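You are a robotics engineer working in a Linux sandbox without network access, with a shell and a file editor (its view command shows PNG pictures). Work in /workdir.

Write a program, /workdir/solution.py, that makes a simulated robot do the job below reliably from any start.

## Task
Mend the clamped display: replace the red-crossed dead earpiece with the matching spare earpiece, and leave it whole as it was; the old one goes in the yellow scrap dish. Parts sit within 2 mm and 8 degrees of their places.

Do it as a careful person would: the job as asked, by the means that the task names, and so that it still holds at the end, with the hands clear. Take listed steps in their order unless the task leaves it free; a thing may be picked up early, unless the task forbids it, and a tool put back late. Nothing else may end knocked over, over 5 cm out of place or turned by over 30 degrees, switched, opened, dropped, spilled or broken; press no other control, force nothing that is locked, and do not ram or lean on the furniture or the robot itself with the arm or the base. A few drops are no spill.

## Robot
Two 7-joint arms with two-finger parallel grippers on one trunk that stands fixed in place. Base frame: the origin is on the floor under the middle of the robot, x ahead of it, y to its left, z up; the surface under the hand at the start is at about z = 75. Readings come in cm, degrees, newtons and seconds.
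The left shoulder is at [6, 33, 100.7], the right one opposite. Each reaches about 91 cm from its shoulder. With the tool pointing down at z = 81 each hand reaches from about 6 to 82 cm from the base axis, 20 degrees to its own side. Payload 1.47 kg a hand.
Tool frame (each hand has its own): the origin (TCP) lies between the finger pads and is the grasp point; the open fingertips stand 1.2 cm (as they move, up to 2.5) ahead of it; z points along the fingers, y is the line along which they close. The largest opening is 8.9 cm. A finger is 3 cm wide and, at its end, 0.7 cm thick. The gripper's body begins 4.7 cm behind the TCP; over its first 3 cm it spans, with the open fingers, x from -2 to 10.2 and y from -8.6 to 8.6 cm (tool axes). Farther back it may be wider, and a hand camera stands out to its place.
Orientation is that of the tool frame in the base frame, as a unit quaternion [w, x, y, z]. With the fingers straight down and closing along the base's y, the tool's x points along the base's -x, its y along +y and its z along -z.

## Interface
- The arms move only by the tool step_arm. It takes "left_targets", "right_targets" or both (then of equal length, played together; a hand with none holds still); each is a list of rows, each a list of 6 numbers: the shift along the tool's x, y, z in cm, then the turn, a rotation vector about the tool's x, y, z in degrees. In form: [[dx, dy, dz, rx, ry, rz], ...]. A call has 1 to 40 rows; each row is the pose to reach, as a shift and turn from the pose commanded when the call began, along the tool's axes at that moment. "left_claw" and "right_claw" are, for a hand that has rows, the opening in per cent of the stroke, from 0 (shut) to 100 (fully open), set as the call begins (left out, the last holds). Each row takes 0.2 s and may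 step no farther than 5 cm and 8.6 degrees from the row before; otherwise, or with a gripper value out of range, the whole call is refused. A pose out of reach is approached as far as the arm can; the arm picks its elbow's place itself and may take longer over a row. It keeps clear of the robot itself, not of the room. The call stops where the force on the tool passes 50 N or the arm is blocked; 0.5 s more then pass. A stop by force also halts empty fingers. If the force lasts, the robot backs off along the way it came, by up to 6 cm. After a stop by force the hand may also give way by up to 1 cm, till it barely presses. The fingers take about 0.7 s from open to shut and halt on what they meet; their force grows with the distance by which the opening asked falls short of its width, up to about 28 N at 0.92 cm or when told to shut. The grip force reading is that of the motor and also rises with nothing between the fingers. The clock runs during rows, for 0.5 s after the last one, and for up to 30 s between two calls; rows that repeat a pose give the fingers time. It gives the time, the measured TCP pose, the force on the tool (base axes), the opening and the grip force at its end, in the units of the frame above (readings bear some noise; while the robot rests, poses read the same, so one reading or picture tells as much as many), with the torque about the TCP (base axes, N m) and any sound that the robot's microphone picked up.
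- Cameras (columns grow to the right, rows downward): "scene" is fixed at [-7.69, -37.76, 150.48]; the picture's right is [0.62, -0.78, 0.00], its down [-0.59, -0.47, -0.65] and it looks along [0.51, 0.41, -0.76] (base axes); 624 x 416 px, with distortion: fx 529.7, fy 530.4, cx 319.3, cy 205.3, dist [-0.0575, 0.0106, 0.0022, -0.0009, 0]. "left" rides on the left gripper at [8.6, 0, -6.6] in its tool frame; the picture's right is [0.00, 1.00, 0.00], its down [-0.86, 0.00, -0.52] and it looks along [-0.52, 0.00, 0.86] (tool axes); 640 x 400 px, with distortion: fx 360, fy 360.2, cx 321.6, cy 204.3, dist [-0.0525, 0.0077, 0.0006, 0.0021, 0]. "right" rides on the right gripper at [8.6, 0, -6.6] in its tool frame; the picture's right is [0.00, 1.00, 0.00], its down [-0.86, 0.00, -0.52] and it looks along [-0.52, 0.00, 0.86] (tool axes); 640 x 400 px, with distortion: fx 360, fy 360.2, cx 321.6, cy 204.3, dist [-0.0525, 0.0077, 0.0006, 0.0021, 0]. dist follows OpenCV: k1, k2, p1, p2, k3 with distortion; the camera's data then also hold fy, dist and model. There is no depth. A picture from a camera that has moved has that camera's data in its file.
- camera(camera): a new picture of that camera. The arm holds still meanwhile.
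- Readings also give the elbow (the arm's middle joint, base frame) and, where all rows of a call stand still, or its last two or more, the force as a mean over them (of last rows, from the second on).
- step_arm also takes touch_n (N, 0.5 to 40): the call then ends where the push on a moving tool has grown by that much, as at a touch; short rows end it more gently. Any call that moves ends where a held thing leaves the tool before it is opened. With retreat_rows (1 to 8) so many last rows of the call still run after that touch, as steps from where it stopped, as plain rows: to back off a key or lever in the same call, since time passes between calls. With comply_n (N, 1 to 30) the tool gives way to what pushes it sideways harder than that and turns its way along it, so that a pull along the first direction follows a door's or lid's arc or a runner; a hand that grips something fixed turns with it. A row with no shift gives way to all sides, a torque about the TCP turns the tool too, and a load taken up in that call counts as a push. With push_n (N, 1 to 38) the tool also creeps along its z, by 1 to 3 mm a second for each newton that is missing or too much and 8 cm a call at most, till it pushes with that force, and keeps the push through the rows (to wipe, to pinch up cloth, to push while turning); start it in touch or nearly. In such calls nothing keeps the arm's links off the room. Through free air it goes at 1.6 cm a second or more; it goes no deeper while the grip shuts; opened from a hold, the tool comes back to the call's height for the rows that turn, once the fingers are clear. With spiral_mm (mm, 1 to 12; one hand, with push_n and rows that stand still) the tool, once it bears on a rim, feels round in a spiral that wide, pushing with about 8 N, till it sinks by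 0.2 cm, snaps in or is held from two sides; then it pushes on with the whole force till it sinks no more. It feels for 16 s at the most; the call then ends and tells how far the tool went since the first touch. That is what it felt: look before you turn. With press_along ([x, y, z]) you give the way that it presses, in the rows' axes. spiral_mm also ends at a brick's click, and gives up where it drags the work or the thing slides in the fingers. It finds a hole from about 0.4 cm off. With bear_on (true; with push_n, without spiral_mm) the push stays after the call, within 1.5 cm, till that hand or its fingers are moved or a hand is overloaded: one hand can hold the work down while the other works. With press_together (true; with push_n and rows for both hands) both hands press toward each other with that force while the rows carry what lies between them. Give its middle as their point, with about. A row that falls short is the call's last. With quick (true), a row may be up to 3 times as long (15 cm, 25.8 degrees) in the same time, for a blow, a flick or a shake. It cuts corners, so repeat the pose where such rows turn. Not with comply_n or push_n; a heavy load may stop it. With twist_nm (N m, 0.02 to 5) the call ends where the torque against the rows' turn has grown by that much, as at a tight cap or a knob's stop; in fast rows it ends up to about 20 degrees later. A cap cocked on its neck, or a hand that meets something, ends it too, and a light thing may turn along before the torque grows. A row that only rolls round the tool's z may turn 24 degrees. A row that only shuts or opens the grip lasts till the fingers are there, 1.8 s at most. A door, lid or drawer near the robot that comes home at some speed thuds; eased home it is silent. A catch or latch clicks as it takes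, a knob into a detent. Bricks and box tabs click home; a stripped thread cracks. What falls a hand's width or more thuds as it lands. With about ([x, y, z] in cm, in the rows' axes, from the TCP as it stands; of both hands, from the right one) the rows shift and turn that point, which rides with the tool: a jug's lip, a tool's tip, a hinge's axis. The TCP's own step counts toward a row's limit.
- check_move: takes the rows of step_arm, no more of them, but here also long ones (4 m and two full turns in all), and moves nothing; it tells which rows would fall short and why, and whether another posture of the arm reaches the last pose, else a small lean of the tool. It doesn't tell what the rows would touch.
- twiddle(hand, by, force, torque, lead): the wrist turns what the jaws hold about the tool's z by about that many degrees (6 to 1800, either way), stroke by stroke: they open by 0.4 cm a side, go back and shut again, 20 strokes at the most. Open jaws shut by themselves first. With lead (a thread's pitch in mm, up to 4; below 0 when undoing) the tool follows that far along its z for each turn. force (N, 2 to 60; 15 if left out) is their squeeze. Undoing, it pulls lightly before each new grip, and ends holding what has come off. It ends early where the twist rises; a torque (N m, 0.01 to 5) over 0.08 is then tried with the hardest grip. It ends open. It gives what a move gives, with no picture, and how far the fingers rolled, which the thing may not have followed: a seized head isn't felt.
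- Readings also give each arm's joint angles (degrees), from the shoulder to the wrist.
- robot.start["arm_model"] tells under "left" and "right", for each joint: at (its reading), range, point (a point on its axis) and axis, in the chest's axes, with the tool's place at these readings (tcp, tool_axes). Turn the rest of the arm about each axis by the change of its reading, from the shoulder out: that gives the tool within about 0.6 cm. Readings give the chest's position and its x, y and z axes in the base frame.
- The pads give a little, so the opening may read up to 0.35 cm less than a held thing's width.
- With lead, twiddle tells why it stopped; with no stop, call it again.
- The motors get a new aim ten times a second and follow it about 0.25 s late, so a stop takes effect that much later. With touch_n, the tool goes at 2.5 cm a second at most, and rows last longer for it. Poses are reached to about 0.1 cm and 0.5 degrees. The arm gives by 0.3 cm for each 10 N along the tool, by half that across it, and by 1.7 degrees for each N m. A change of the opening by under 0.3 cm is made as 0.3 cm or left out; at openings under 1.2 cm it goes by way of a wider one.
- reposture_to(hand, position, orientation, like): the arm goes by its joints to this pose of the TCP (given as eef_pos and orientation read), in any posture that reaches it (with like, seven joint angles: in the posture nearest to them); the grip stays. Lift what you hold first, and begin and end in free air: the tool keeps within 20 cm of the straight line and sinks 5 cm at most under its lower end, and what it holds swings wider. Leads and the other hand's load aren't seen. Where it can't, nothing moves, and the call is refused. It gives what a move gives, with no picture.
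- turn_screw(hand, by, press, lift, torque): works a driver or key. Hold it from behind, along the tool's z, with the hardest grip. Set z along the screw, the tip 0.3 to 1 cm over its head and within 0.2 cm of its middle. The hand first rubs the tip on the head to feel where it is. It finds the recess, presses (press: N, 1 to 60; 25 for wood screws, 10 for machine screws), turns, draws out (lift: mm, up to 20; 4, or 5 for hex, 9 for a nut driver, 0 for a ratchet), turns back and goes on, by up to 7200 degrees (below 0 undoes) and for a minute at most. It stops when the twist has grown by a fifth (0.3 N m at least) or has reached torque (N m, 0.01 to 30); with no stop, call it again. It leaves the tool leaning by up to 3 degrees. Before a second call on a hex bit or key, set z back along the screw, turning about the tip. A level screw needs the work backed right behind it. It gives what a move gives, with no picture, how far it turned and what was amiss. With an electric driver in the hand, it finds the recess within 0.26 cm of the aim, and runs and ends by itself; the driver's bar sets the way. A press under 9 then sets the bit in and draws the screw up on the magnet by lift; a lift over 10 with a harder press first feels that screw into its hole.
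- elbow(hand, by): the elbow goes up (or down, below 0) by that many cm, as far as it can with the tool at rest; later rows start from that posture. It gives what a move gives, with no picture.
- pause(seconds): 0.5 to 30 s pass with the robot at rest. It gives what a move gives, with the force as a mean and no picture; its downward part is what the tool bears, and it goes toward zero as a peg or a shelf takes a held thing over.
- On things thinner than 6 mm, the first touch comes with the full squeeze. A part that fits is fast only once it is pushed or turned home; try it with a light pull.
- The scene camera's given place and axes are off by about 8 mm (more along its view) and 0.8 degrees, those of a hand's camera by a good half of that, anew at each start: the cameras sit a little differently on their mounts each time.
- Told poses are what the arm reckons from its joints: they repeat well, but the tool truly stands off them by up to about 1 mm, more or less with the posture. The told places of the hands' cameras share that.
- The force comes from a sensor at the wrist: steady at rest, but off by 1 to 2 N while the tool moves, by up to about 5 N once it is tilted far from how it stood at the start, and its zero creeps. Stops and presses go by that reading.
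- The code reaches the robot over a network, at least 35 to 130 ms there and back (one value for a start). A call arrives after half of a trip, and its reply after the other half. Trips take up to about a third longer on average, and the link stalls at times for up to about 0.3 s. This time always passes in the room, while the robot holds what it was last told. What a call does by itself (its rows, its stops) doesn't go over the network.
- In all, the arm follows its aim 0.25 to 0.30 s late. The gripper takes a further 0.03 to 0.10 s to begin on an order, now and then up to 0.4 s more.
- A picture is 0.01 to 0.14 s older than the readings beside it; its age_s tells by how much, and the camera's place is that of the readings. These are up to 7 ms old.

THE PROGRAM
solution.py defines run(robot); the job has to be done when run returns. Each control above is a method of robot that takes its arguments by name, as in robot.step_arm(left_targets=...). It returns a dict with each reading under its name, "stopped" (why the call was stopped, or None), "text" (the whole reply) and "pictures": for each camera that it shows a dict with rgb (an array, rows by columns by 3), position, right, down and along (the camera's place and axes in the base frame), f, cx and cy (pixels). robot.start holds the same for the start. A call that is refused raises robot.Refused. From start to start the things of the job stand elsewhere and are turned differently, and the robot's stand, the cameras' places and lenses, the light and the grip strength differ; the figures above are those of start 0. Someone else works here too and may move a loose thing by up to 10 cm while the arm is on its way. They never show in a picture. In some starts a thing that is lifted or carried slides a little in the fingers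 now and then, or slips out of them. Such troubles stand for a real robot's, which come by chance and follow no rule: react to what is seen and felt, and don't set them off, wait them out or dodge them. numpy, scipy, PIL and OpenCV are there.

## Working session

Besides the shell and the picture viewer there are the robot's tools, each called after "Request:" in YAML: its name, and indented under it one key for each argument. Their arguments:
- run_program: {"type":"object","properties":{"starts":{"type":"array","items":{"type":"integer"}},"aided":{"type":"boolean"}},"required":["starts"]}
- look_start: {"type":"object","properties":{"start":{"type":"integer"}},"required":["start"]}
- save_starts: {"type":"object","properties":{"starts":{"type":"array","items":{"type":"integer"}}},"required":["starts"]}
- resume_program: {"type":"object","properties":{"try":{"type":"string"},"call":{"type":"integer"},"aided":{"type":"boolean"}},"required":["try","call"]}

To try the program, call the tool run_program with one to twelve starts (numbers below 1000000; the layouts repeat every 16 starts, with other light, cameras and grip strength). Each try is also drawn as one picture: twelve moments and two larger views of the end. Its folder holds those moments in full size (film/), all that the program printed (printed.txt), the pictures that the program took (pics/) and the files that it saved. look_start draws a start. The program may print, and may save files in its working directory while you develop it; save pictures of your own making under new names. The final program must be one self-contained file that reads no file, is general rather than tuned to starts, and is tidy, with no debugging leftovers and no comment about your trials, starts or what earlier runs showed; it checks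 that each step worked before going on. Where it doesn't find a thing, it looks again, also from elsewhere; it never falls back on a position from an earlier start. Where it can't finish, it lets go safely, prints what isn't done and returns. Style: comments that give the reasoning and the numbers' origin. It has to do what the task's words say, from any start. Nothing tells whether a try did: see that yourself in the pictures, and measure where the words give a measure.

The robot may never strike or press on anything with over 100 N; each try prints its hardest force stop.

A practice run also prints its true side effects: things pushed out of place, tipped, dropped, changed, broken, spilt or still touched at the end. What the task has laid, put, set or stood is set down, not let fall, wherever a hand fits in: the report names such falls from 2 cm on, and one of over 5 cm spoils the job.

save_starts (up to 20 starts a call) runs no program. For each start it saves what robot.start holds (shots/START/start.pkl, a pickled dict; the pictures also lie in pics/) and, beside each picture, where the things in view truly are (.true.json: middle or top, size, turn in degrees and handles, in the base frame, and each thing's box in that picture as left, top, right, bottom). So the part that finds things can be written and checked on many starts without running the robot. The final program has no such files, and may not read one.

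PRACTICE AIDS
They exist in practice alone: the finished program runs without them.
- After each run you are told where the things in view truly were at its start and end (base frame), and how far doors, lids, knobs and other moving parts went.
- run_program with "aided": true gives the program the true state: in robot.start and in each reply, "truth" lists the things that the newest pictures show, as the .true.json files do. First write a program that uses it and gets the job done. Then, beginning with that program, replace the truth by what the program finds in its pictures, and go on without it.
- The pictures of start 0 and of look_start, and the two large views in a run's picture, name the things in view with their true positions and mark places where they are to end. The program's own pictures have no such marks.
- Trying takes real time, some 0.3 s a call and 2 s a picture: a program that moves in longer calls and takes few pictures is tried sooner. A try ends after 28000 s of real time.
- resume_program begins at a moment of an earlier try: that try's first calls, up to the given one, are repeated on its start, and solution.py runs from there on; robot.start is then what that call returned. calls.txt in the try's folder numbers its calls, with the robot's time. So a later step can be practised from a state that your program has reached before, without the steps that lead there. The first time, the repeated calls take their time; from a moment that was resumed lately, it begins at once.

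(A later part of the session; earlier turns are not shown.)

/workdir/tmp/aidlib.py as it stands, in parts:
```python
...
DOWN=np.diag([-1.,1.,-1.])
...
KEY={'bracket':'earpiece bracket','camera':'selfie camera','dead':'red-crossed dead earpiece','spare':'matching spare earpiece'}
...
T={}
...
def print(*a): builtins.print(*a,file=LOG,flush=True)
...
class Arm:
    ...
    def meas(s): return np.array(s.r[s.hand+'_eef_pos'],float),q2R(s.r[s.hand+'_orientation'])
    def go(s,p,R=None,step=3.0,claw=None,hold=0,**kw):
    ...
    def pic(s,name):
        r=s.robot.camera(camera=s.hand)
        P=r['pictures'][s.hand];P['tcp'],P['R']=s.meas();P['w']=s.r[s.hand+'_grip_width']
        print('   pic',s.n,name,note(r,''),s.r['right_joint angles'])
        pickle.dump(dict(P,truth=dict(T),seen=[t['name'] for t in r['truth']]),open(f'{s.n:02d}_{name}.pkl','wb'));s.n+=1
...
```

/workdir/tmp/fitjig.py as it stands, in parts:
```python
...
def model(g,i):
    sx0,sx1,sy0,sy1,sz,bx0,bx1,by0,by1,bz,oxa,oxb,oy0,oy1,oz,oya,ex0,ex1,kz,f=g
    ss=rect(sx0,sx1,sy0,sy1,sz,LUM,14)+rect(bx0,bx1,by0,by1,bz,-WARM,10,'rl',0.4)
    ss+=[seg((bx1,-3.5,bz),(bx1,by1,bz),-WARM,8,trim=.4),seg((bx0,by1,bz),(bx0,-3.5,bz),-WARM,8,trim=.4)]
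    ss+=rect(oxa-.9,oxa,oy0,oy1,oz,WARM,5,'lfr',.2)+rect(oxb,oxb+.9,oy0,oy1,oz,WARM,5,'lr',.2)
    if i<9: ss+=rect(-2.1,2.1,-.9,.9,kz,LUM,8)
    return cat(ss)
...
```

```bash
cd /workdir; cp tmp/aidlib.py solution.py; cat >> solution.py <<'E'
def run(robot):
    A=Arm(robot,'right');A.R=DOWN;A.pic('a')
    for op in (30,22,19,17,15):
        A.go([43.86,-8,79.8],claw=op,hold=2)
        A.go([43.86,-8,79.0],step=.04,touch_n=1.5);builtins.print('touch',op,A.r['right_grip_width'],A.meas()[0],A.r['right_force'])
    for cl,op in ((6,22),(9,22),(6,18),(9,18),(2,22)):
      for z in (79.30,79.22,79.14):
        A.go([43.86,-8,80.0],claw=op,hold=1);A.p[2]=A.meas()[0][2]
        A.go([43.86,-8,z],step=.2,hold=1);A.p[2]=z
        z1=A.meas()[0][2];f1=A.r['right_force']
        A.go(A.p,claw=cl,hold=1);r=A.r;A.p[2]=z
        A.go([43.86,-8,80],hold=1);r2=A.r
        builtins.print(cl,op,z,'|',z1,f1,'|',r['right_eef_pos'],r['right_grip_width'],r['right_grip_force'],r['right_force'],'lift',r2['right_grip_width'],[t['centre']+[t['tilt']] for t in r2['truth'] if 'dead' in t['name']])
        A.go([43.86,-8,79.4],step=.2,hold=1);A.go(A.p,claw=op,hold=1)
E
```

```text
(no output)
```

Request:
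resume_program:
  try: "013_start13"
  call: 76
  aided: true

```text
start 13: the program ran to its end; ended at 231 s after 101 calls; force stops 0; side effects: none; picture: runs/015_start13/film.png
truly, at the start (base frame, cm): matching spare earpiece middle [33.2, -6.9, 76.2], turned -91.0 degrees; earpiece bracket middle [43.2, -8.0, 77.1], turned -90.0 degrees; red-crossed dead earpiece middle [44.4, -9.0, 76.9], turned -90.0 degrees; yellow scrap dish top [36.8, -32.2, 75.4], turned -76.0 degrees; test button middle [54.5, 12.5, 77.3], slid to -0.0 (shut 0.0, open 0.2); glue brush middle [52.0, 3.8, 75.4], turned -90.0 degrees; speaker tester middle [57.5, 15.5, 76.3], turned -90.0 degrees; curing button middle [57.0, -34.0, 81.3], slid to -0.0 (shut 0.0, open 0.2); broad spare earpiece middle [33.1, -1.2, 76.2], turned -91.0 degrees; charging pad middle [59.5, 3.2, 75.5], turned -90.0 degrees; logic board middle [53.5, -6.0, 75.1], turned -86.0 degrees; heat dial middle [55.3, 26.4, 77.9], turned to 0.0 degrees (shut 0.0, open 180.0); yellow scrap dish middle [36.8, -32.2, 75.8], turned -76.0 degrees; cleaner lid middle [63.3, -13.5, 86.7], turned to -0.0 degrees (shut 0.0, open 105.0); red spares mat middle [33.0, -8.7, 75.5], turned -91.0 degrees; narrow spare earpiece middle [33.2, -11.9, 76.2], turned -91.0 degrees
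truly, at the end (base frame, cm): matching spare earpiece middle [33.2, -6.9, 76.2], turned -91.0 degrees; selfie camera middle [42.4, 3.1, 75.3], turned -90.0 degrees; earpiece bracket middle [42.2, -1.4, 75.4], turned -90.0 degrees; red-crossed dead earpiece middle [44.5, -9.0, 76.9], turned -90.0 degrees; yellow scrap dish top [36.8, -32.2, 75.4], turned -76.0 degrees; logic board middle [53.5, -6.0, 75.1], turned -86.0 degrees; red spares mat middle [33.0, -8.7, 75.5], turned -91.0 degrees; logic board middle [53.5, -13.5, 75.1], turned -95.0 degrees; narrow spare earpiece middle [33.2, -11.9, 76.2], turned -91.0 degrees; broad spare earpiece middle [33.1, -1.2, 76.2], turned -91.0 degrees; glue brush middle [52.0, 3.8, 75.4], turned -90.0 degrees; glue pot lid middle [53.8, -20.3, 76.6], turned -90.0 degrees; ultraviolet glue pot middle [53.8, -20.3, 75.9], turned -90.0 degrees; charging pad middle [59.5, 3.2, 75.5], turned -90.0 degrees; ultrasonic cleaner middle [63.5, -13.5, 80.7], turned -90.0 degrees; cleaner lid middle [63.3, -13.5, 86.7], turned to -0.0 degrees (shut 0.0, open 105.0)
truly, parts that move: test button slides from 0 (shut) to 2 (open) mm: -0 at the start, -0 to -0 on the way, -0 at the end; curing button slides from 0 (shut) to 2 (open) mm: -0 at the start, -0 to -0 on the way, -0 at the end; heat dial turns from 0 (shut) to 180 (open) degrees: 0 at the start, 0 to 0 on the way, 0 at the end; cleaner lid turns from 0 (shut) to 105 (open) degrees: -0 at the start, -0 to -0 on the way, -0 at the end
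touch 30 2.59 [43.84 -8.01 79.14] [0.1, 0.1, 0.6]
touch 22 1.92 [43.84 -8.01 79.14] [0.2, 0.1, 0.4]
touch 19 1.63 [43.82 -8.06 79.14] [-0.1, -0.1, 0.6]
touch 17 1.6 [43.83 -8.04 79.14] [0.2, 0.0, 0.2]
touch 15 1.31 [43.84 -8.05 79.22] [0.4, 0.4, 0.1]
6 22 79.3 | 79.29 [0.2, 0.1, 0.1] | [43.88, -8.15, 79.59] 0.56 3.6 [-1.9, -3.3, 6.5] lift 0.45 [[44.4, -8.5, 78.0, 44]]
6 22 79.22 | 79.18 [0.1, 0.0, 0.1] | [43.83, -7.93, 79.33] 1.2 17.5 [1.0, -2.4, 2.3] lift 1.2 [[44.4, -8.8, 77.7, 0]]
6 22 79.14 | 79.14 [0.2, 0.1, 0.0] | [43.88, -7.89, 79.35] 1.2 18.4 [0.0, -1.9, 4.0] lift 1.2 [[44.5, -8.9, 77.7, 1]]
9 22 79.3 | 79.3 [0.3, 0.2, 0.1] | [43.87, -8.11, 79.72] 0.4 6.5 [-1.9, -3.8, 5.4] lift 0.77 [[44.4, -9.0, 76.9, 0]]
9 22 79.22 | 79.28 [0.2, 0.1, -0.1] | [43.8, -7.96, 79.28] 1.2 17.4 [1.1, -2.4, -0.1] lift 1.2 [[44.4, -8.8, 77.7, 0]]
9 22 79.14 | 79.12 [0.5, 0.0, 0.4] | [43.89, -7.91, 79.32] 1.2 17.2 [0.0, -2.7, 4.1] lift 1.2 [[44.4, -8.9, 77.7, 1]]
6 18 79.3 | 79.3 [0.3, 0.0, -0.2] | [43.89, -7.82, 79.51] 0.45 0.1 [0.1, -0.3, 4.0] lift 0.45 [[44.4, -9.0, 76.9, 0]]
6 18 79.22 | 79.21 [0.4, 0.1, 0.1] | [43.81, -7.97, 79.25] 1.2 18.0 [1.4, -2.1, 1.7] lift 1.2 [[44.4, -8.9, 77.7, 1]]
6 18 79.14 | 79.17 [-0.6, -0.3, 2.8] | [43.81, -7.96, 79.29] 1.2 17.9 [-1.1, -2.8, 5.1] lift 1.2 [[44.4, -8.9, 77.6, 0]]
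9 18 79.3 | 79.27 [0.3, 0.0, 0.0] | [43.83, -7.88, 79.54] 0.83 0.7 [0.1, -0.2, 1.3] lift 0.83 [[44.5, -9.0, 76.9, 0]]
9 18 79.22 | 79.29 [0.3, 0.2, 0.1] | [43.85, -7.98, 79.27] 1.2 17.8 [-0.3, -2.7, 0.9] lift 1.2 [[44.4, -8.9, 77.7, 0]]
9 18 79.14 | 79.18 [-0.8, 0.2, 2.3] | [43.89, -7.97, 79.26] 1.2 17.5 [0.5, -1.5, 2.7] lift 1.2 [[44.4, -8.8, 77.7, 1]]
2 22 79.3 | 79.25 [0.3, 0.3, 0.0] | [43.87, -7.82, 79.26] 1.2 23.7 [0.4, 0.0, 0.0] lift 1.2 [[44.4, -8.8, 77.7, 6]]
2 22 79.22 | 79.19 [0.4, 0.0, -0.1] | [43.91, -7.91, 79.3] 1.2 25.0 [0.2, -1.0, 2.4] lift 1.2 [[44.4, -8.9, 77.8, 3]]
2 22 79.14 | 79.17 [0.3, -0.1, 0.2] | [43.9, -7.96, 79.3] 1.2 24.5 [-0.3, -2.0, 3.2] lift 1.2 [[44.4, -8.9, 77.7, 0]]
```

```bash
mkdir -p /workdir/src; cd /workdir; cat > src/core.py <<'E'
import cv2
import numpy as np
from scipy.spatial.transform import Rotation

DOWN = np.diag([-1.0, 1.0, -1.0])
LIGHT = np.array([1.0, 1.0, 1.0]) / 3
WARM = np.array([0.5, 0.0, -0.5])
EITHER = np.zeros(3)


def turn(rotvec):
    return Rotation.from_rotvec(rotvec, degrees=True).as_matrix()


class Pose:
    """A rigid frame: where its origin is, and its axes as columns."""

    def __init__(self, p=(0, 0, 0), R=np.eye(3)):
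        self.p, self.R = np.array(p, float), np.array(R, float)

    @staticmethod
    def level(p, yaw=0.0):
        return Pose(p, turn([0, 0, yaw]))

    def __mul__(self, other):
        return Pose(self(other.p), self.R @ other.R)

    def __call__(self, points):
        return np.asarray(points, float) @ self.R.T + self.p

    @property
    def inverse(self):
        return Pose(-self.R.T @ self.p, self.R.T)

    @property
    def yaw(self):
        return np.degrees(np.arctan2(self.R[1, 0], self.R[0, 0]))

    @property
    def tilt(self):
        return np.degrees(np.arccos(np.clip(self.R[2, 2], -1, 1)))


class View:
    """A picture with the pose of its camera (x right, y down, z along the view)."""

    def __init__(self, picture, pose=None):
        self.rgb = cv2.GaussianBlur(picture["rgb"].astype(np.float32), (0, 0), 0.7)
        self.pose = pose or Pose(picture["position"], np.c_[picture["right"], picture["down"], picture["along"]])
        self.focal = np.array([picture["f"], picture.get("fy", picture["f"])])
        self.centre = np.array([picture["cx"], picture["cy"]])
        self.dist = picture.get("dist", np.zeros(5))

    def project(self, points):
        c = (points - self.pose.p) @ self.pose.R
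        depth = np.maximum(c[..., 2], 1e-3)
        x, y = c[..., 0] / depth, c[..., 1] / depth
        k1, k2, p1, p2, k3 = self.dist
        r2 = np.minimum(x * x + y * y, 2.0)
        s = 1 + r2 * (k1 + r2 * (k2 + r2 * k3))
        bent = [x * s + 2 * p1 * x * y + p2 * (r2 + 2 * x * x), y * s + 2 * p2 * x * y + p1 * (r2 + 2 * y * y)]
        return np.stack(bent, -1) * self.focal + self.centre

    def shows(self, uv, margin=3):
        return ((uv > margin) & (uv < np.array(self.rgb.shape[1::-1]) - 1 - margin)).all(-1)

    def colour(self, uv):
        uv = np.clip(uv, -9, 999).astype(np.float32)
        return cv2.remap(self.rgb, uv, None, cv2.INTER_CUBIC, borderMode=cv2.BORDER_REPLICATE)


def line(a, b, contrast, count=6, trim=0.1):
    """Edge samples as rows (point, direction, contrast); the contrast is higher on the left of a -> b."""
    a, b = np.array(a, float), np.array(b, float)
    length = np.linalg.norm(b - a)
    along = (b - a) / length
    return np.array([np.r_[a + s * along, along, contrast] for s in np.linspace(trim, length - trim, count)])


def box(x0, x1, y0, y1, z, contrast, spacing=0.25, sides="rfln", trim=0.1):
    corners = {"r": ((x0, y0), (x1, y0)), "f": ((x1, y0), (x1, y1)), "l": ((x1, y1), (x0, y1)), "n": ((x0, y1), (x0, y0))}
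    return np.vstack([line((*a, z), (*b, z), contrast, max(2, round(np.hypot(a[0] - b[0], a[1] - b[1]) / spacing)), trim)
                      for a, b in (corners[side] for side in sides)])


def disc(x, y, z, radius, contrast, count=8):
    a = np.arange(count) * 2 * np.pi / count
    return np.array([np.r_[x + radius * c, y + radius * s, z, -s, c, 0, contrast] for c, s in zip(np.cos(a), np.sin(a))])


def find_edges(view, edges, pose, reach):
    """For each edge sample, the strongest fitting step within reach pixels across it."""
    uv = view.project(pose(edges[:, :3]))
    along = view.project(pose(edges[:, :3] + 0.01 * edges[:, 3:6])) - uv
    along /= np.linalg.norm(along, axis=1, keepdims=True) + 1e-9
    across = np.c_[along[:, 1], -along[:, 0]]
    offsets = np.arange(-reach - 1, reach + 1.01, 0.5)
    profile = sum(view.colour((uv + k * along)[:, None] + offsets[:, None] * across[:, None]) for k in (-1, 0, 1)) / 3
    step = profile[:, 2:] - profile[:, :-2]
    signed = edges[:, 6:].any(1)[:, None]
    step = np.where(signed, np.einsum("nsc,nc->ns", step, edges[:, 6:]), np.linalg.norm(step, axis=2) / 3 ** 0.5)
    best = step[:, 1:-1].argmax(1) + 1
    a, b, c = (step[np.arange(len(best)), best + k] for k in (-1, 0, 1))
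    offset = offsets[best + 1] + 0.5 * np.clip(0.5 * (a - c) / np.minimum(a - 2 * b + c, -1e-6), -1, 1)
    found = (b > 2) & (b >= a) & (b >= c) & view.shows(uv)
    return uv + offset[:, None] * across, across, found


def fit(sights, guess, doubt, reaches=(6, 4, 3, 2, 2)):
    """Pose that lays the edges onto the pictures; sights is a list of (view, edges).

    doubt holds how far the guess may be off: x, y, z in cm, then degrees about them.
    Also returns, per edge sample, whether it lies on an edge of the picture.
    """
    def moved(d):
        return Pose(guess.p + d[:3], turn(d[3:]) @ guess.R)

    def misses(d):
        pose = moved(d)
        return np.concatenate([((view.project(pose(edges[:, :3])) - uv) * across).sum(1)
                               for (view, edges), (uv, across, _) in zip(sights, matches)])

    d, stiffness = np.zeros(6), 1 / np.array(doubt, float) ** 2
    for reach in reaches:
        matches = [find_edges(view, edges, moved(d), reach) for view, edges in sights]
        found = np.concatenate([m[2] for m in matches])
        J = np.stack([misses(d + 1e-4 * e) - misses(d) for e in np.eye(6)], 1) / 1e-4
        for _ in range(4):
            miss = misses(d)
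            weight = found / (1 + (miss / max(0.5, reach / 4)) ** 2) / 0.5 ** 2
            d = d - np.linalg.solve(J.T @ (J * weight[:, None]) + np.diag(stiffness), J.T @ (weight * miss) + stiffness * d)
    return moved(d), found & (abs(misses(d)) < 1)
E
cat > tmp/dev.py <<'E'
import sys,pickle,glob,os
sys.path.insert(0,'/workdir/src')
from core import *
np.set_printoptions(precision=3,suppress=True,linewidth=170)
def load(f): return pickle.load(open(sorted(glob.glob(f))[0],'rb'))
MOUNT=Pose((8.6,0,-6.6),np.c_[[0,1,0],[-.856,0,-.517],[-.517,0,.856]])
MOUNT.R=Rotation.from_matrix(MOUNT.R).as_matrix()
def finger_edges(w):
    z=np.interp(w,[0,1.27,2.0,2.68,3.59,5.28,8.89],[2.02,2.11,2.11,2.10,2.04,1.83,.83]);o=w/2+.70;x=1.5
    return np.vstack([line((x,o,z),(x,o-.45,z),-LIGHT,5),line((x,-o+.45,z),(x,-o,z),-LIGHT,5),line((x,o,z-1.3),(x,o,z),-LIGHT,8),line((x,-o,z),(x,-o,z-1.3),-LIGHT,8)])
def calibrate(Ps):
    S=[(View(P,MOUNT),finger_edges(P['w'])) for P in Ps]
    best=None
    for dx in np.arange(-1.2,1.21,.4):
        for dy in np.arange(-1.2,1.21,.4):
            pose,ok=fit(S,Pose(MOUNT.R@[dy,dx,0]),[.6,.6,.6,.4,.4,.4],(12,8,4,2))
            if best is None or ok.mean()>best[1].mean(): best=pose,ok
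    pose,ok=fit(S,best[0],[.6,.6,.6,.4,.4,.4],(3,2,2))
    return pose.inverse*MOUNT,ok.mean()
CLAMP=np.vstack([box(-2.21,3.41,-11.55,-3.11,.035,LIGHT,.3),box(-3.77,4.945,-13.7,2.64,-.37,-WARM,.6,'rl',.4),
  line((4.945,-3.5,-.37),(4.945,2.64,-.37),-WARM,8,.4),line((-3.77,2.64,-.37),(-3.77,-3.5,-.37),-WARM,8,.4),box(-3.73,-2.83,-10.02,-4.03,.1,WARM,.5,'f',.2)])
def bpos(P): return np.r_[np.round(np.array(P['truth']['cleaner lid']['centre'][:2])-[20.1,-5.5],1),76.73]
def draw(view,edges,pose,ok=None,sc=2):
    im=cv2.resize((255*(np.clip(view.rgb[:,:,::-1],0,255)/255.)**0.7).astype(np.uint8),None,fx=sc,fy=sc,interpolation=cv2.INTER_CUBIC)
    uv=view.project(pose(edges[:,:3]))
    for i,a in enumerate(uv):
        if abs(a).max()<2000: cv2.circle(im,tuple(np.round((a+.5)*sc-.5).astype(int)),1,(0,255,0) if ok is None or ok[i] else (0,0,255),-1)
    return im
def ortho(view,pose,x0,x1,y0,y1,z,res):
    X,Y=np.meshgrid(np.arange(x0,x1,res),np.arange(y0,y1,res),indexing='ij')
    return view.colour(view.project(pose(np.stack([X,Y,X*0+z],-1))))
def gam(im,g=.6): return (255*(np.clip(im[:,:,::-1],0,255)/255.)**g).astype(np.uint8)
RUNS=[d for d in sorted(glob.glob('/workdir/runs/01[13]_start*')) if not d.endswith('011_start11')]
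E
cat > tmp/t1.py <<'E'
from dev import *
M={}
for d in RUNS:
    Ps=[load(d+'/*fing60.pkl'),load(d+'/*fing22.pkl')]
    m,q=calibrate(Ps);M[d]=m
    out=[]
    for n in ('jig','bracket_hover','bracket_lift','camera_hover','dead_look','dead_hover'):
        P=load(d+f'/*_{n}.pkl');v=View(P,Pose(P['tcp'],P['R'])*m);b=bpos(P)
        c,ok=fit([(v,CLAMP)],Pose(b),[.3,.3,.3,.6,.6,.6],(9,6,4,3,2));out.append(np.r_[c.p-b,Rotation.from_matrix(c.R).as_rotvec(degrees=True),ok.mean()])
    out=np.array(out)
    print(d[-7:],(m.p-MOUNT.p).round(2),Rotation.from_matrix(m.R@MOUNT.R.T).as_rotvec(degrees=True).round(2),round(q,2),'|',out[1:].mean(0).round(2),out[1:].std(0).round(2)[:6],out[0].round(2))
pickle.dump(M,open('mounts.pkl','wb'))
print(np.mean([m.p-MOUNT.p for m in M.values()],0))
E
cd tmp; time python t1.py
```

```text
_start1 [-0.4   0.02  0.74] [-0.09  0.08 -0.59] 1.0 | [ 0.11 -0.02  0.09 -0.03  0.05 -0.02  0.68] [0.01 0.   0.01 0.03 0.05 0.03] [ 0.11 -0.02  0.06 -0.05 -0.02 -0.03  0.8 ]
_start2 [ 0.65 -0.46 -0.4 ] [-0.17  0.09  0.25] 1.0 | [ 0.1  -0.02  0.09  0.16  0.4   0.14  0.83] [0.02 0.01 0.02 0.03 0.04 0.04] [ 0.08 -0.01  0.1   0.22  0.26  0.11  0.91]
_start5 [-0.03 -0.03  0.19] [0.04 0.06 0.43] 1.0 | [0.1  0.05 0.08 0.31 0.04 0.23 0.75] [0.01 0.02 0.02 0.05 0.12 0.03] [0.08 0.04 0.07 0.31 0.04 0.22 0.86]
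start10 [ 0.12  0.14 -0.51] [-0.31  0.13  0.24] 1.0 | [ 0.11 -0.03  0.08  0.13  0.21 -0.14  0.78] [0.02 0.01 0.02 0.03 0.11 0.05] [ 0.09 -0.02  0.06  0.22  0.05 -0.14  0.87]
start11 [ 0.09 -0.11  0.04] [ 0.22  0.16 -0.51] 1.0 | [0.08 0.   0.09 0.11 0.14 0.04 0.77] [0.01 0.   0.01 0.04 0.06 0.05] [ 0.06  0.01  0.07  0.09  0.17 -0.06  0.86]
start12 [ 0.21 -0.1  -0.12] [-0.35 -0.03  0.19] 1.0 | [ 0.1   0.03  0.07  0.11 -0.09  0.15  0.78] [0.01 0.01 0.01 0.06 0.03 0.03] [ 0.11  0.01  0.03  0.13 -0.17  0.17  0.87]
start13 [-0.08 -0.35  0.48] [ 0.01  0.27 -0.05] 1.0 | [-0.03 -0.02 -0.02  0.04  0.23  0.11  0.77] [0.02 0.01 0.02 0.03 0.05 0.05] [-0.05 -0.01 -0.03  0.03  0.17  0.06  0.85]
start14 [ 0.16 -0.46 -0.55] [-0.33  0.26  0.35] 1.0 | [ 0.11 -0.    0.05  0.08 -0.56 -0.02  0.82] [0.01 0.01 0.03 0.04 0.05 0.04] [ 0.17  0.01 -0.    0.08 -0.67 -0.02  0.87]
start15 [-0.12 -0.1  -0.01] [ 0.03  0.1  -0.51] 1.0 | [0.11 0.06 0.17 0.29 0.15 0.03 0.74] [0.01 0.01 0.01 0.06 0.08 0.02] [ 0.15 -0.    0.14  0.3   0.04 -0.15  0.86]
_start3 [-0.23  0.23 -0.35] [ 0.06  0.08 -0.35] 1.0 | [0.11 0.02 0.1  0.17 0.16 0.07 0.74] [0.02 0.01 0.01 0.03 0.06 0.03] [0.1  0.02 0.08 0.17 0.02 0.03 0.86]
_start4 [ 0.12 -0.44 -0.4 ] [-0.31  0.27 -0.41] 1.0 | [ 0.11 -0.08  0.12 -0.08 -0.07 -0.12  0.8 ] [0.01 0.02 0.02 0.06 0.04 0.03] [ 0.13 -0.05  0.06 -0.16 -0.17 -0.16  0.86]
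_start6 [ 0.3  -0.16 -0.19] [ 0.03 -0.05  0.04] 1.0 | [ 0.12 -0.01  0.11  0.15 -0.26  0.03  0.79] [0.02 0.01 0.01 0.05 0.06 0.05] [ 0.13 -0.02  0.06  0.09 -0.36  0.03  0.86]
_start7 [ 0.15 -0.32 -0.38] [-0.11 -0.17 -0.18] 1.0 | [ 0.1  -0.04  0.05  0.09 -0.07 -0.05  0.8 ] [0.01 0.01 0.02 0.07 0.03 0.02] [ 0.13 -0.03  0.02  0.04 -0.18  0.    0.86]
_start8 [-0.08 -0.32 -0.63] [-0.05  0.27  0.02] 1.0 | [0.08 0.02 0.1  0.17 0.28 0.01 0.8 ] [0.02 0.01 0.02 0.06 0.04 0.03] [0.08 0.02 0.11 0.16 0.24 0.01 0.86]
_start9 [-0.15  0.43  0.34] [-0.22  0.09 -0.27] 1.0 | [ 0.15 -0.12  0.06 -0.21  0.37 -0.31  0.68] [0.01 0.01 0.02 0.03 0.04 0.04] [ 0.14 -0.13  0.05 -0.22  0.31 -0.24  0.8 ]
[ 0.048 -0.136 -0.116]
real	0m7.045s
user	0m6.861s
sys	0m0.184s
```

```bash
cd /workdir/tmp; sed -i 's/\[2.02,2.11,2.11,2.10,2.04,1.83,.83\]);o=w\/2+.70;x=1.5/[2.02,2.11,2.11,2.10,2.04,1.83,.83])+.085;o=w\/2+.70;x=1.6/' dev.py; python t1.py | tail -3; cat >> dev.py <<'E'
M=pickle.load(open('/workdir/tmp/mounts.pkl','rb'))
def getview(d,n):
    P=load(d+f'/*{n}.pkl');return P,View(P,Pose(P['tcp'],P['R'])*M[d])
def clampfit(P,v): return fit([(v,CLAMP)],Pose(bpos(P)),[.3,.3,.3,.6,.6,.6],(9,6,4,3,2))[0]
def grid(im,x0,y0,res,step=.5):
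    im=im.copy()
    for k in np.arange(-10,10,step):
        i=int(round((k-x0)/res));j=int(round((k-y0)/res))
        if 0<=i<im.shape[0]: im[i,::6]=(0,255,0);cv2.putText(im,'%g'%k,(0,i),0,.35,(0,255,255),1)
        if 0<=j<im.shape[1]: im[::6,j]=(0,255,0);cv2.putText(im,'%g'%k,(j,10),0,.35,(0,255,255),1)
    return im
E
cat > t2.py <<'E'
from dev import *
I=[]
for n,z in (('camera_look',.5),('camera_hover',.5),('dead_look',.47),('dead_hover',.47),('dead_lift',.14)):
    A=[]
    for d in RUNS:
        if d.endswith('13'):continue
        P,v=getview(d,n);c=clampfit(P,v);A.append(ortho(v,c,-2.7,3.8,-3 if n=='dead_look' else -1.4,1.4,z,1/120))
    I.append(grid(gam(np.mean(A,0),.5),-2.7,-3 if n=='dead_look' else -1.4,1/120))
cv2.imwrite('a.png',np.hstack(I))
E
python t2.py
```

```text
_start8 [ 0.02 -0.32 -0.55] [-0.05  0.27  0.02] 1.0 | [-0.02  0.02  0.02  0.17  0.28  0.01  0.8 ] [0.02 0.01 0.02 0.06 0.05 0.03] [-0.02  0.02  0.02  0.17  0.25  0.01  0.86]
_start9 [-0.04  0.43  0.42] [-0.23  0.09 -0.29] 1.0 | [ 0.05 -0.12 -0.03 -0.2   0.37 -0.3   0.68] [0.01 0.01 0.02 0.04 0.05 0.04] [ 0.04 -0.13 -0.03 -0.19  0.32 -0.22  0.8 ]
[ 0.149 -0.135 -0.031]
```

View /workdir/tmp/a.png

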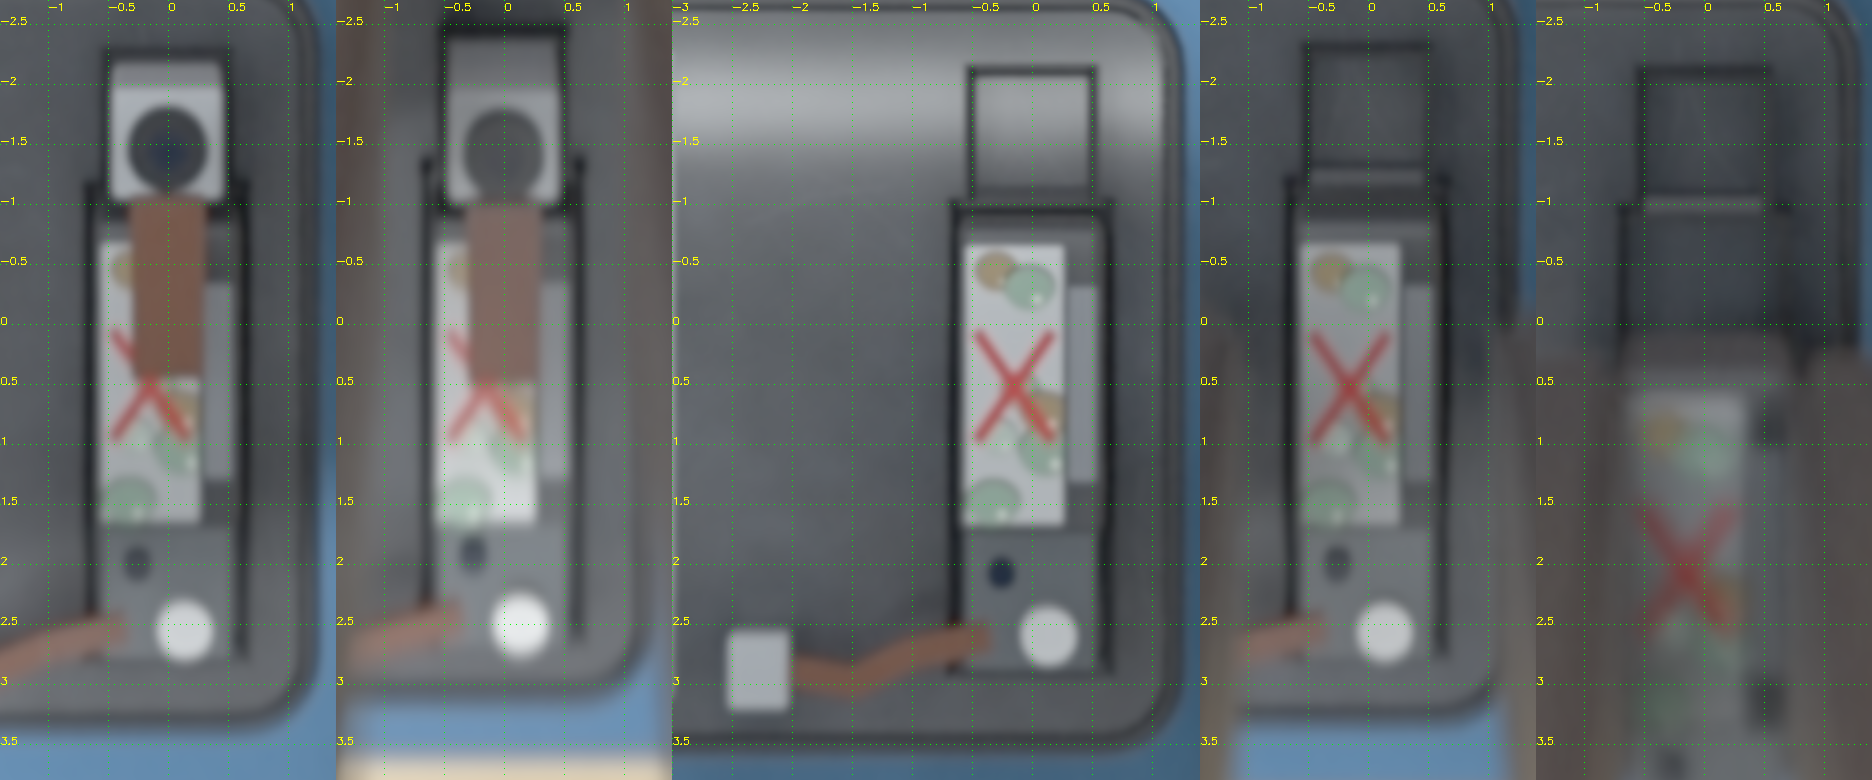

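```bash
cd /workdir/tmp; cat > t3.py <<'E'
from dev import *
def shapefit(names,model,g0):
    S=[]
    for d in RUNS:
        if d.endswith('13'):continue
        for n in names:
            P,v=getview(d,n);S.append((v,clampfit(P,v)))
    k=list(g0);g=np.array(list(g0.values()),float);G0=g.copy()
    for reach in (4,3,2,2):
        Mt=[find_edges(v,model(*g),c,reach) for v,c in S];ok=np.concatenate([m[2] for m in Mt])
        def res(g):
            e=model(*g);return np.concatenate([((v.project(c(e[:,:3]))-m[0])*m[1]).sum(1) for (v,c),m in zip(S,Mt)])
        for it in range(3):
            r=res(g);J=np.stack([res(g+1e-4*e)-r for e in np.eye(len(g))],1)/1e-4;w=ok/(1+(r/.5)**2)/.25
            g=g-np.linalg.solve(J.T@(J*w[:,None])+np.eye(len(g))*25,J.T@(w*r)+25*(g-G0))
    print({a:round(float(b),3) for a,b in zip(k,g)},np.median(abs(r[ok])),ok.mean())
from core import line as L
def bx(x0,x1,y0,y1,z,c,n=5,trim=.1): return np.vstack([L((x0,y0,z),(x1,y0,z),c,n,trim),L((x1,y0,z),(x1,y1,z),c,n,trim),L((x1,y1,z),(x0,y1,z),c,n,trim),L((x0,y1,z),(x0,y0,z),c,n,trim)])
E=['dead_look','dead_hover']
shapefit(E,lambda a,b,c,d,z:bx(a,b,c,d,z,LIGHT),dict(x0=-.67,x1=1.67,y0=-.57,y1=.27,z=.47))
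shapefit(E,lambda x,y,z,r:disc(x,y,z,r,LIGHT),dict(x=2.65,y=.14,z=.35,r=.24))
shapefit(E,lambda x,y,z,r:disc(x,y,z,r,-LIGHT),dict(x=2.15,y=-.25,z=.3,r=.12))
shapefit(E+['bracket_look','jig','bracket_hover'],lambda a,b,c,d,z:bx(a,b,c,d,z,LIGHT,3),dict(x0=2.7,x1=3.25,y0=-2.55,y1=-2.05,z=.3))
C=['camera_look','camera_hover']
shapefit(C,lambda a,c,d,z:np.vstack([L((a,c,z),(-1.1,c,z),LIGHT),L((-1.1,d,z),(a,d,z),LIGHT),L((a,d,z),(a,c,z),LIGHT)]),dict(x0=-1.97,y0=-.47,y1=.47,z=.5))
shapefit(C,lambda x,y,z,r:disc(x,y,z,r,-LIGHT)[[1,2,3,4,5,6,7]],dict(x=-1.5,y=0,z=.6,r=.33))
shapefit(C,lambda a,b,c,d,z:bx(a,b,c,d,z,WARM),dict(x0=-1.05,x1=.47,y0=-.3,y1=.3,z=.52))
shapefit(['bracket_look','bracket_hover','jig'],lambda a,b,c,d,z:bx(a,b,c,d,z,LIGHT),dict(x0=-2.1,x1=2.1,y0=-.9,y1=.9,z=.75))
shapefit(['bracket_look','bracket_hover','jig','dead_look','camera_look'],lambda a,b,c,d,z:bx(a,b,c,d,z,LIGHT),dict(x0=-2.21,x1=3.41,y0=-11.55,y1=-3.11,z=.035))
I=[]
for n,z in (('spare_look',.47),('spare_hover',.47),('dead_put',.47)):
    A=[]
    for d in RUNS:
        if d.endswith('13'):continue
        P,v=getview(d,n);t=P['truth']['matching spare earpiece' if 'spare' in n else 'red-crossed dead earpiece'];th=t['yaw']+90
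        g=Pose.level([*t['centre'][:2],t['foot_top_z'][0]],th)*Pose((-1.2,1.0,0))
        e=np.vstack([bx(-.67,1.67,-.57,.27,.47,LIGHT),disc(2.65,.14,.35,.24,LIGHT),bx(2.7,3.25,-2.55,-2.05,.3,LIGHT,3)])
        c,ok=fit([(v,e)],g,[.2,.2,.05,.5,.5,2]);A.append(ortho(v,c,-1.7,4.2,-3,1.4,z,1/120))
    I.append(grid(gam(np.mean(A,0),.5),-1.7,-3,1/120))
cv2.imwrite('a.png',np.hstack(I))
E
python t3.py
```

```text
{'x0': -0.651, 'x1': 1.68, 'y0': -0.565, 'y1': 0.252, 'z': 0.448} 0.14985467498569116 1.0
{'x': 2.645, 'y': 0.137, 'z': 0.399, 'r': 0.229} 0.13351271596819103 1.0
{'x': 2.167, 'y': -0.261, 'z': 0.305, 'r': 0.124} 0.2544069152274937 1.0
{'x0': 2.673, 'x1': 3.306, 'y0': -2.57, 'y1': -2.065, 'z': 0.318} 0.16867325705123307 0.6369047619047619
{'x0': -1.982, 'y0': -0.469, 'y1': 0.446, 'z': 0.531} 0.11476519734170276 1.0
{'x': -1.505, 'y': -0.008, 'z': 0.57, 'r': 0.347} 0.28037510723939246 1.0
{'x0': -1.123, 'x1': 0.344, 'y0': -0.32, 'y1': 0.293, 'z': 0.612} 0.18196619188388566 0.7410714285714286
{'x0': -2.098, 'x1': 2.12, 'y0': -0.888, 'y1': 0.879, 'z': 0.744} 0.18805497793036416 0.986904761904762
{'x0': -2.211, 'x1': 3.414, 'y0': -11.554, 'y1': -3.113, 'z': 0.03} 0.07608658245093629 0.8664285714285714
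```

View /workdir/tmp/a.png

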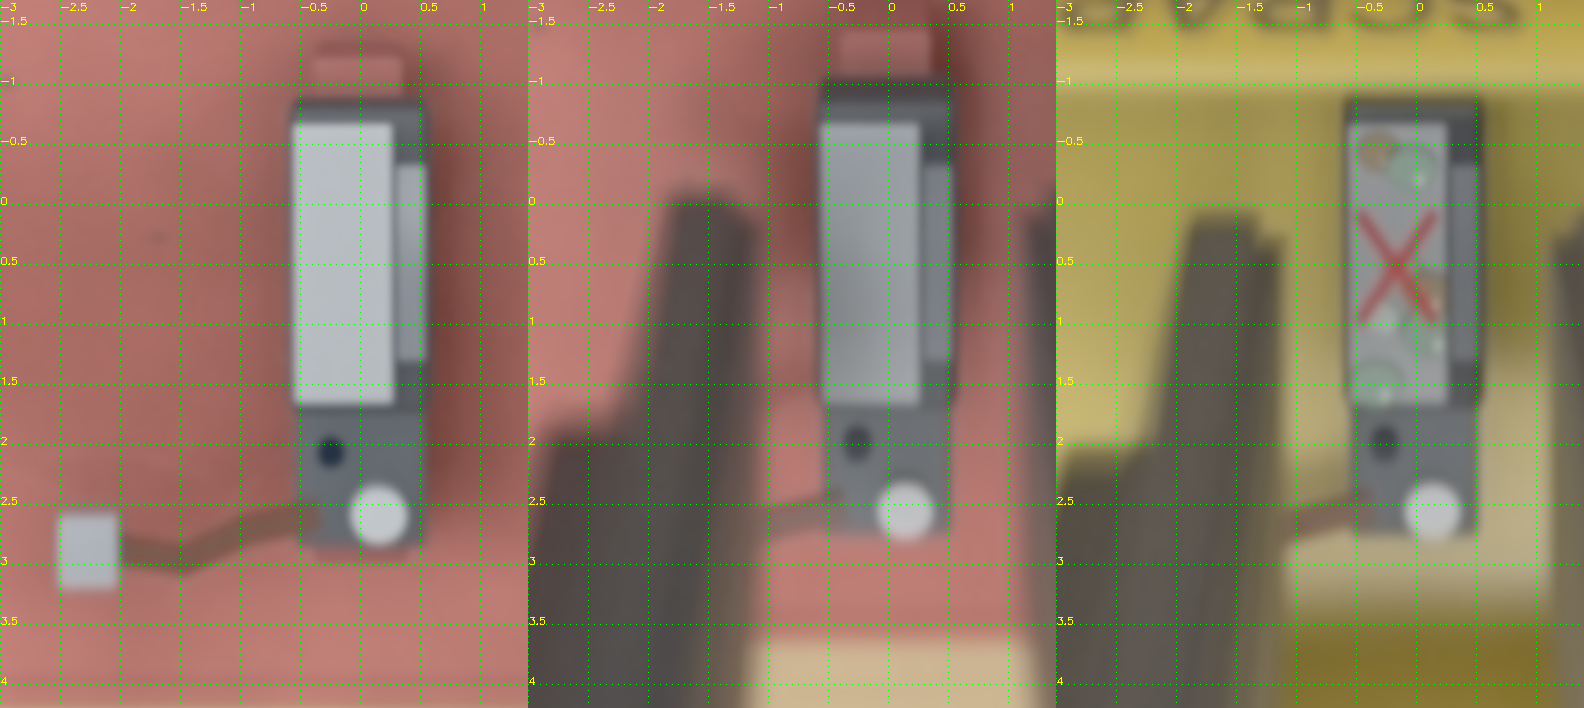

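```bash
cd /workdir; grep -n "116\.[0-9] s\|75\.[0-9] s" runs/013_start4/calls.txt runs/013_start10/calls.txt; cp tmp/aidlib.py solution.py; cat >> solution.py <<'E'
def run(robot):
    A=Arm(robot,'right');A.R=DOWN;A.pic('a')
    k='camera' if A.r['right_grip_width']<1 else 'dead'
    def st():
        t=[t for t in A.r['truth'] if t['name']==KEY[k]][0]
        builtins.print(A.r['time_s'],A.r['right_eef_pos'],A.r['right_grip_width'],t['centre'],t['yaw'],t['tilt'],(A.r['stopped'] or '')[:60])
    p=A.p.copy();st()
    A.go(p+[0,0,.45],step=.3);st()
    for d in ([[0,2,0],[0,4,0],[0,6,0],[0,0,0],[0,8,0],[0,0,0],[0,0,1],[0,8,1],[0,0,1],[0,0,2.5],[0,8,2.5],[0,0,2.5]] if k=='camera' else [[0,-2,0],[0,-4,0],[0,-6,0],[0,-8,0],[0,-4,0],[0,-8,0],[0,-8,.8],[0,-4,.8],[0,-8,.8],[0,-1,.8],[0,-9,.8]]):
        A.go(p+[0,0,.45]+d,step=1);st()
        if A.r['stopped']:break
    A.pic('b');st()
E
```

```text
runs/013_start4/calls.txt:105:105 116.2 s step_arm
runs/013_start4/calls.txt:106:106 116.3 s camera
runs/013_start10/calls.txt:64:64 75.0 s step_arm
runs/013_start10/calls.txt:65:65 75.0 s camera
runs/013_start10/calls.txt:105:105 116.5 s step_arm
runs/013_start10/calls.txt:106:106 116.5 s camera
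runs/013_start10/calls.txt:157:157 175.3 s step_arm
```

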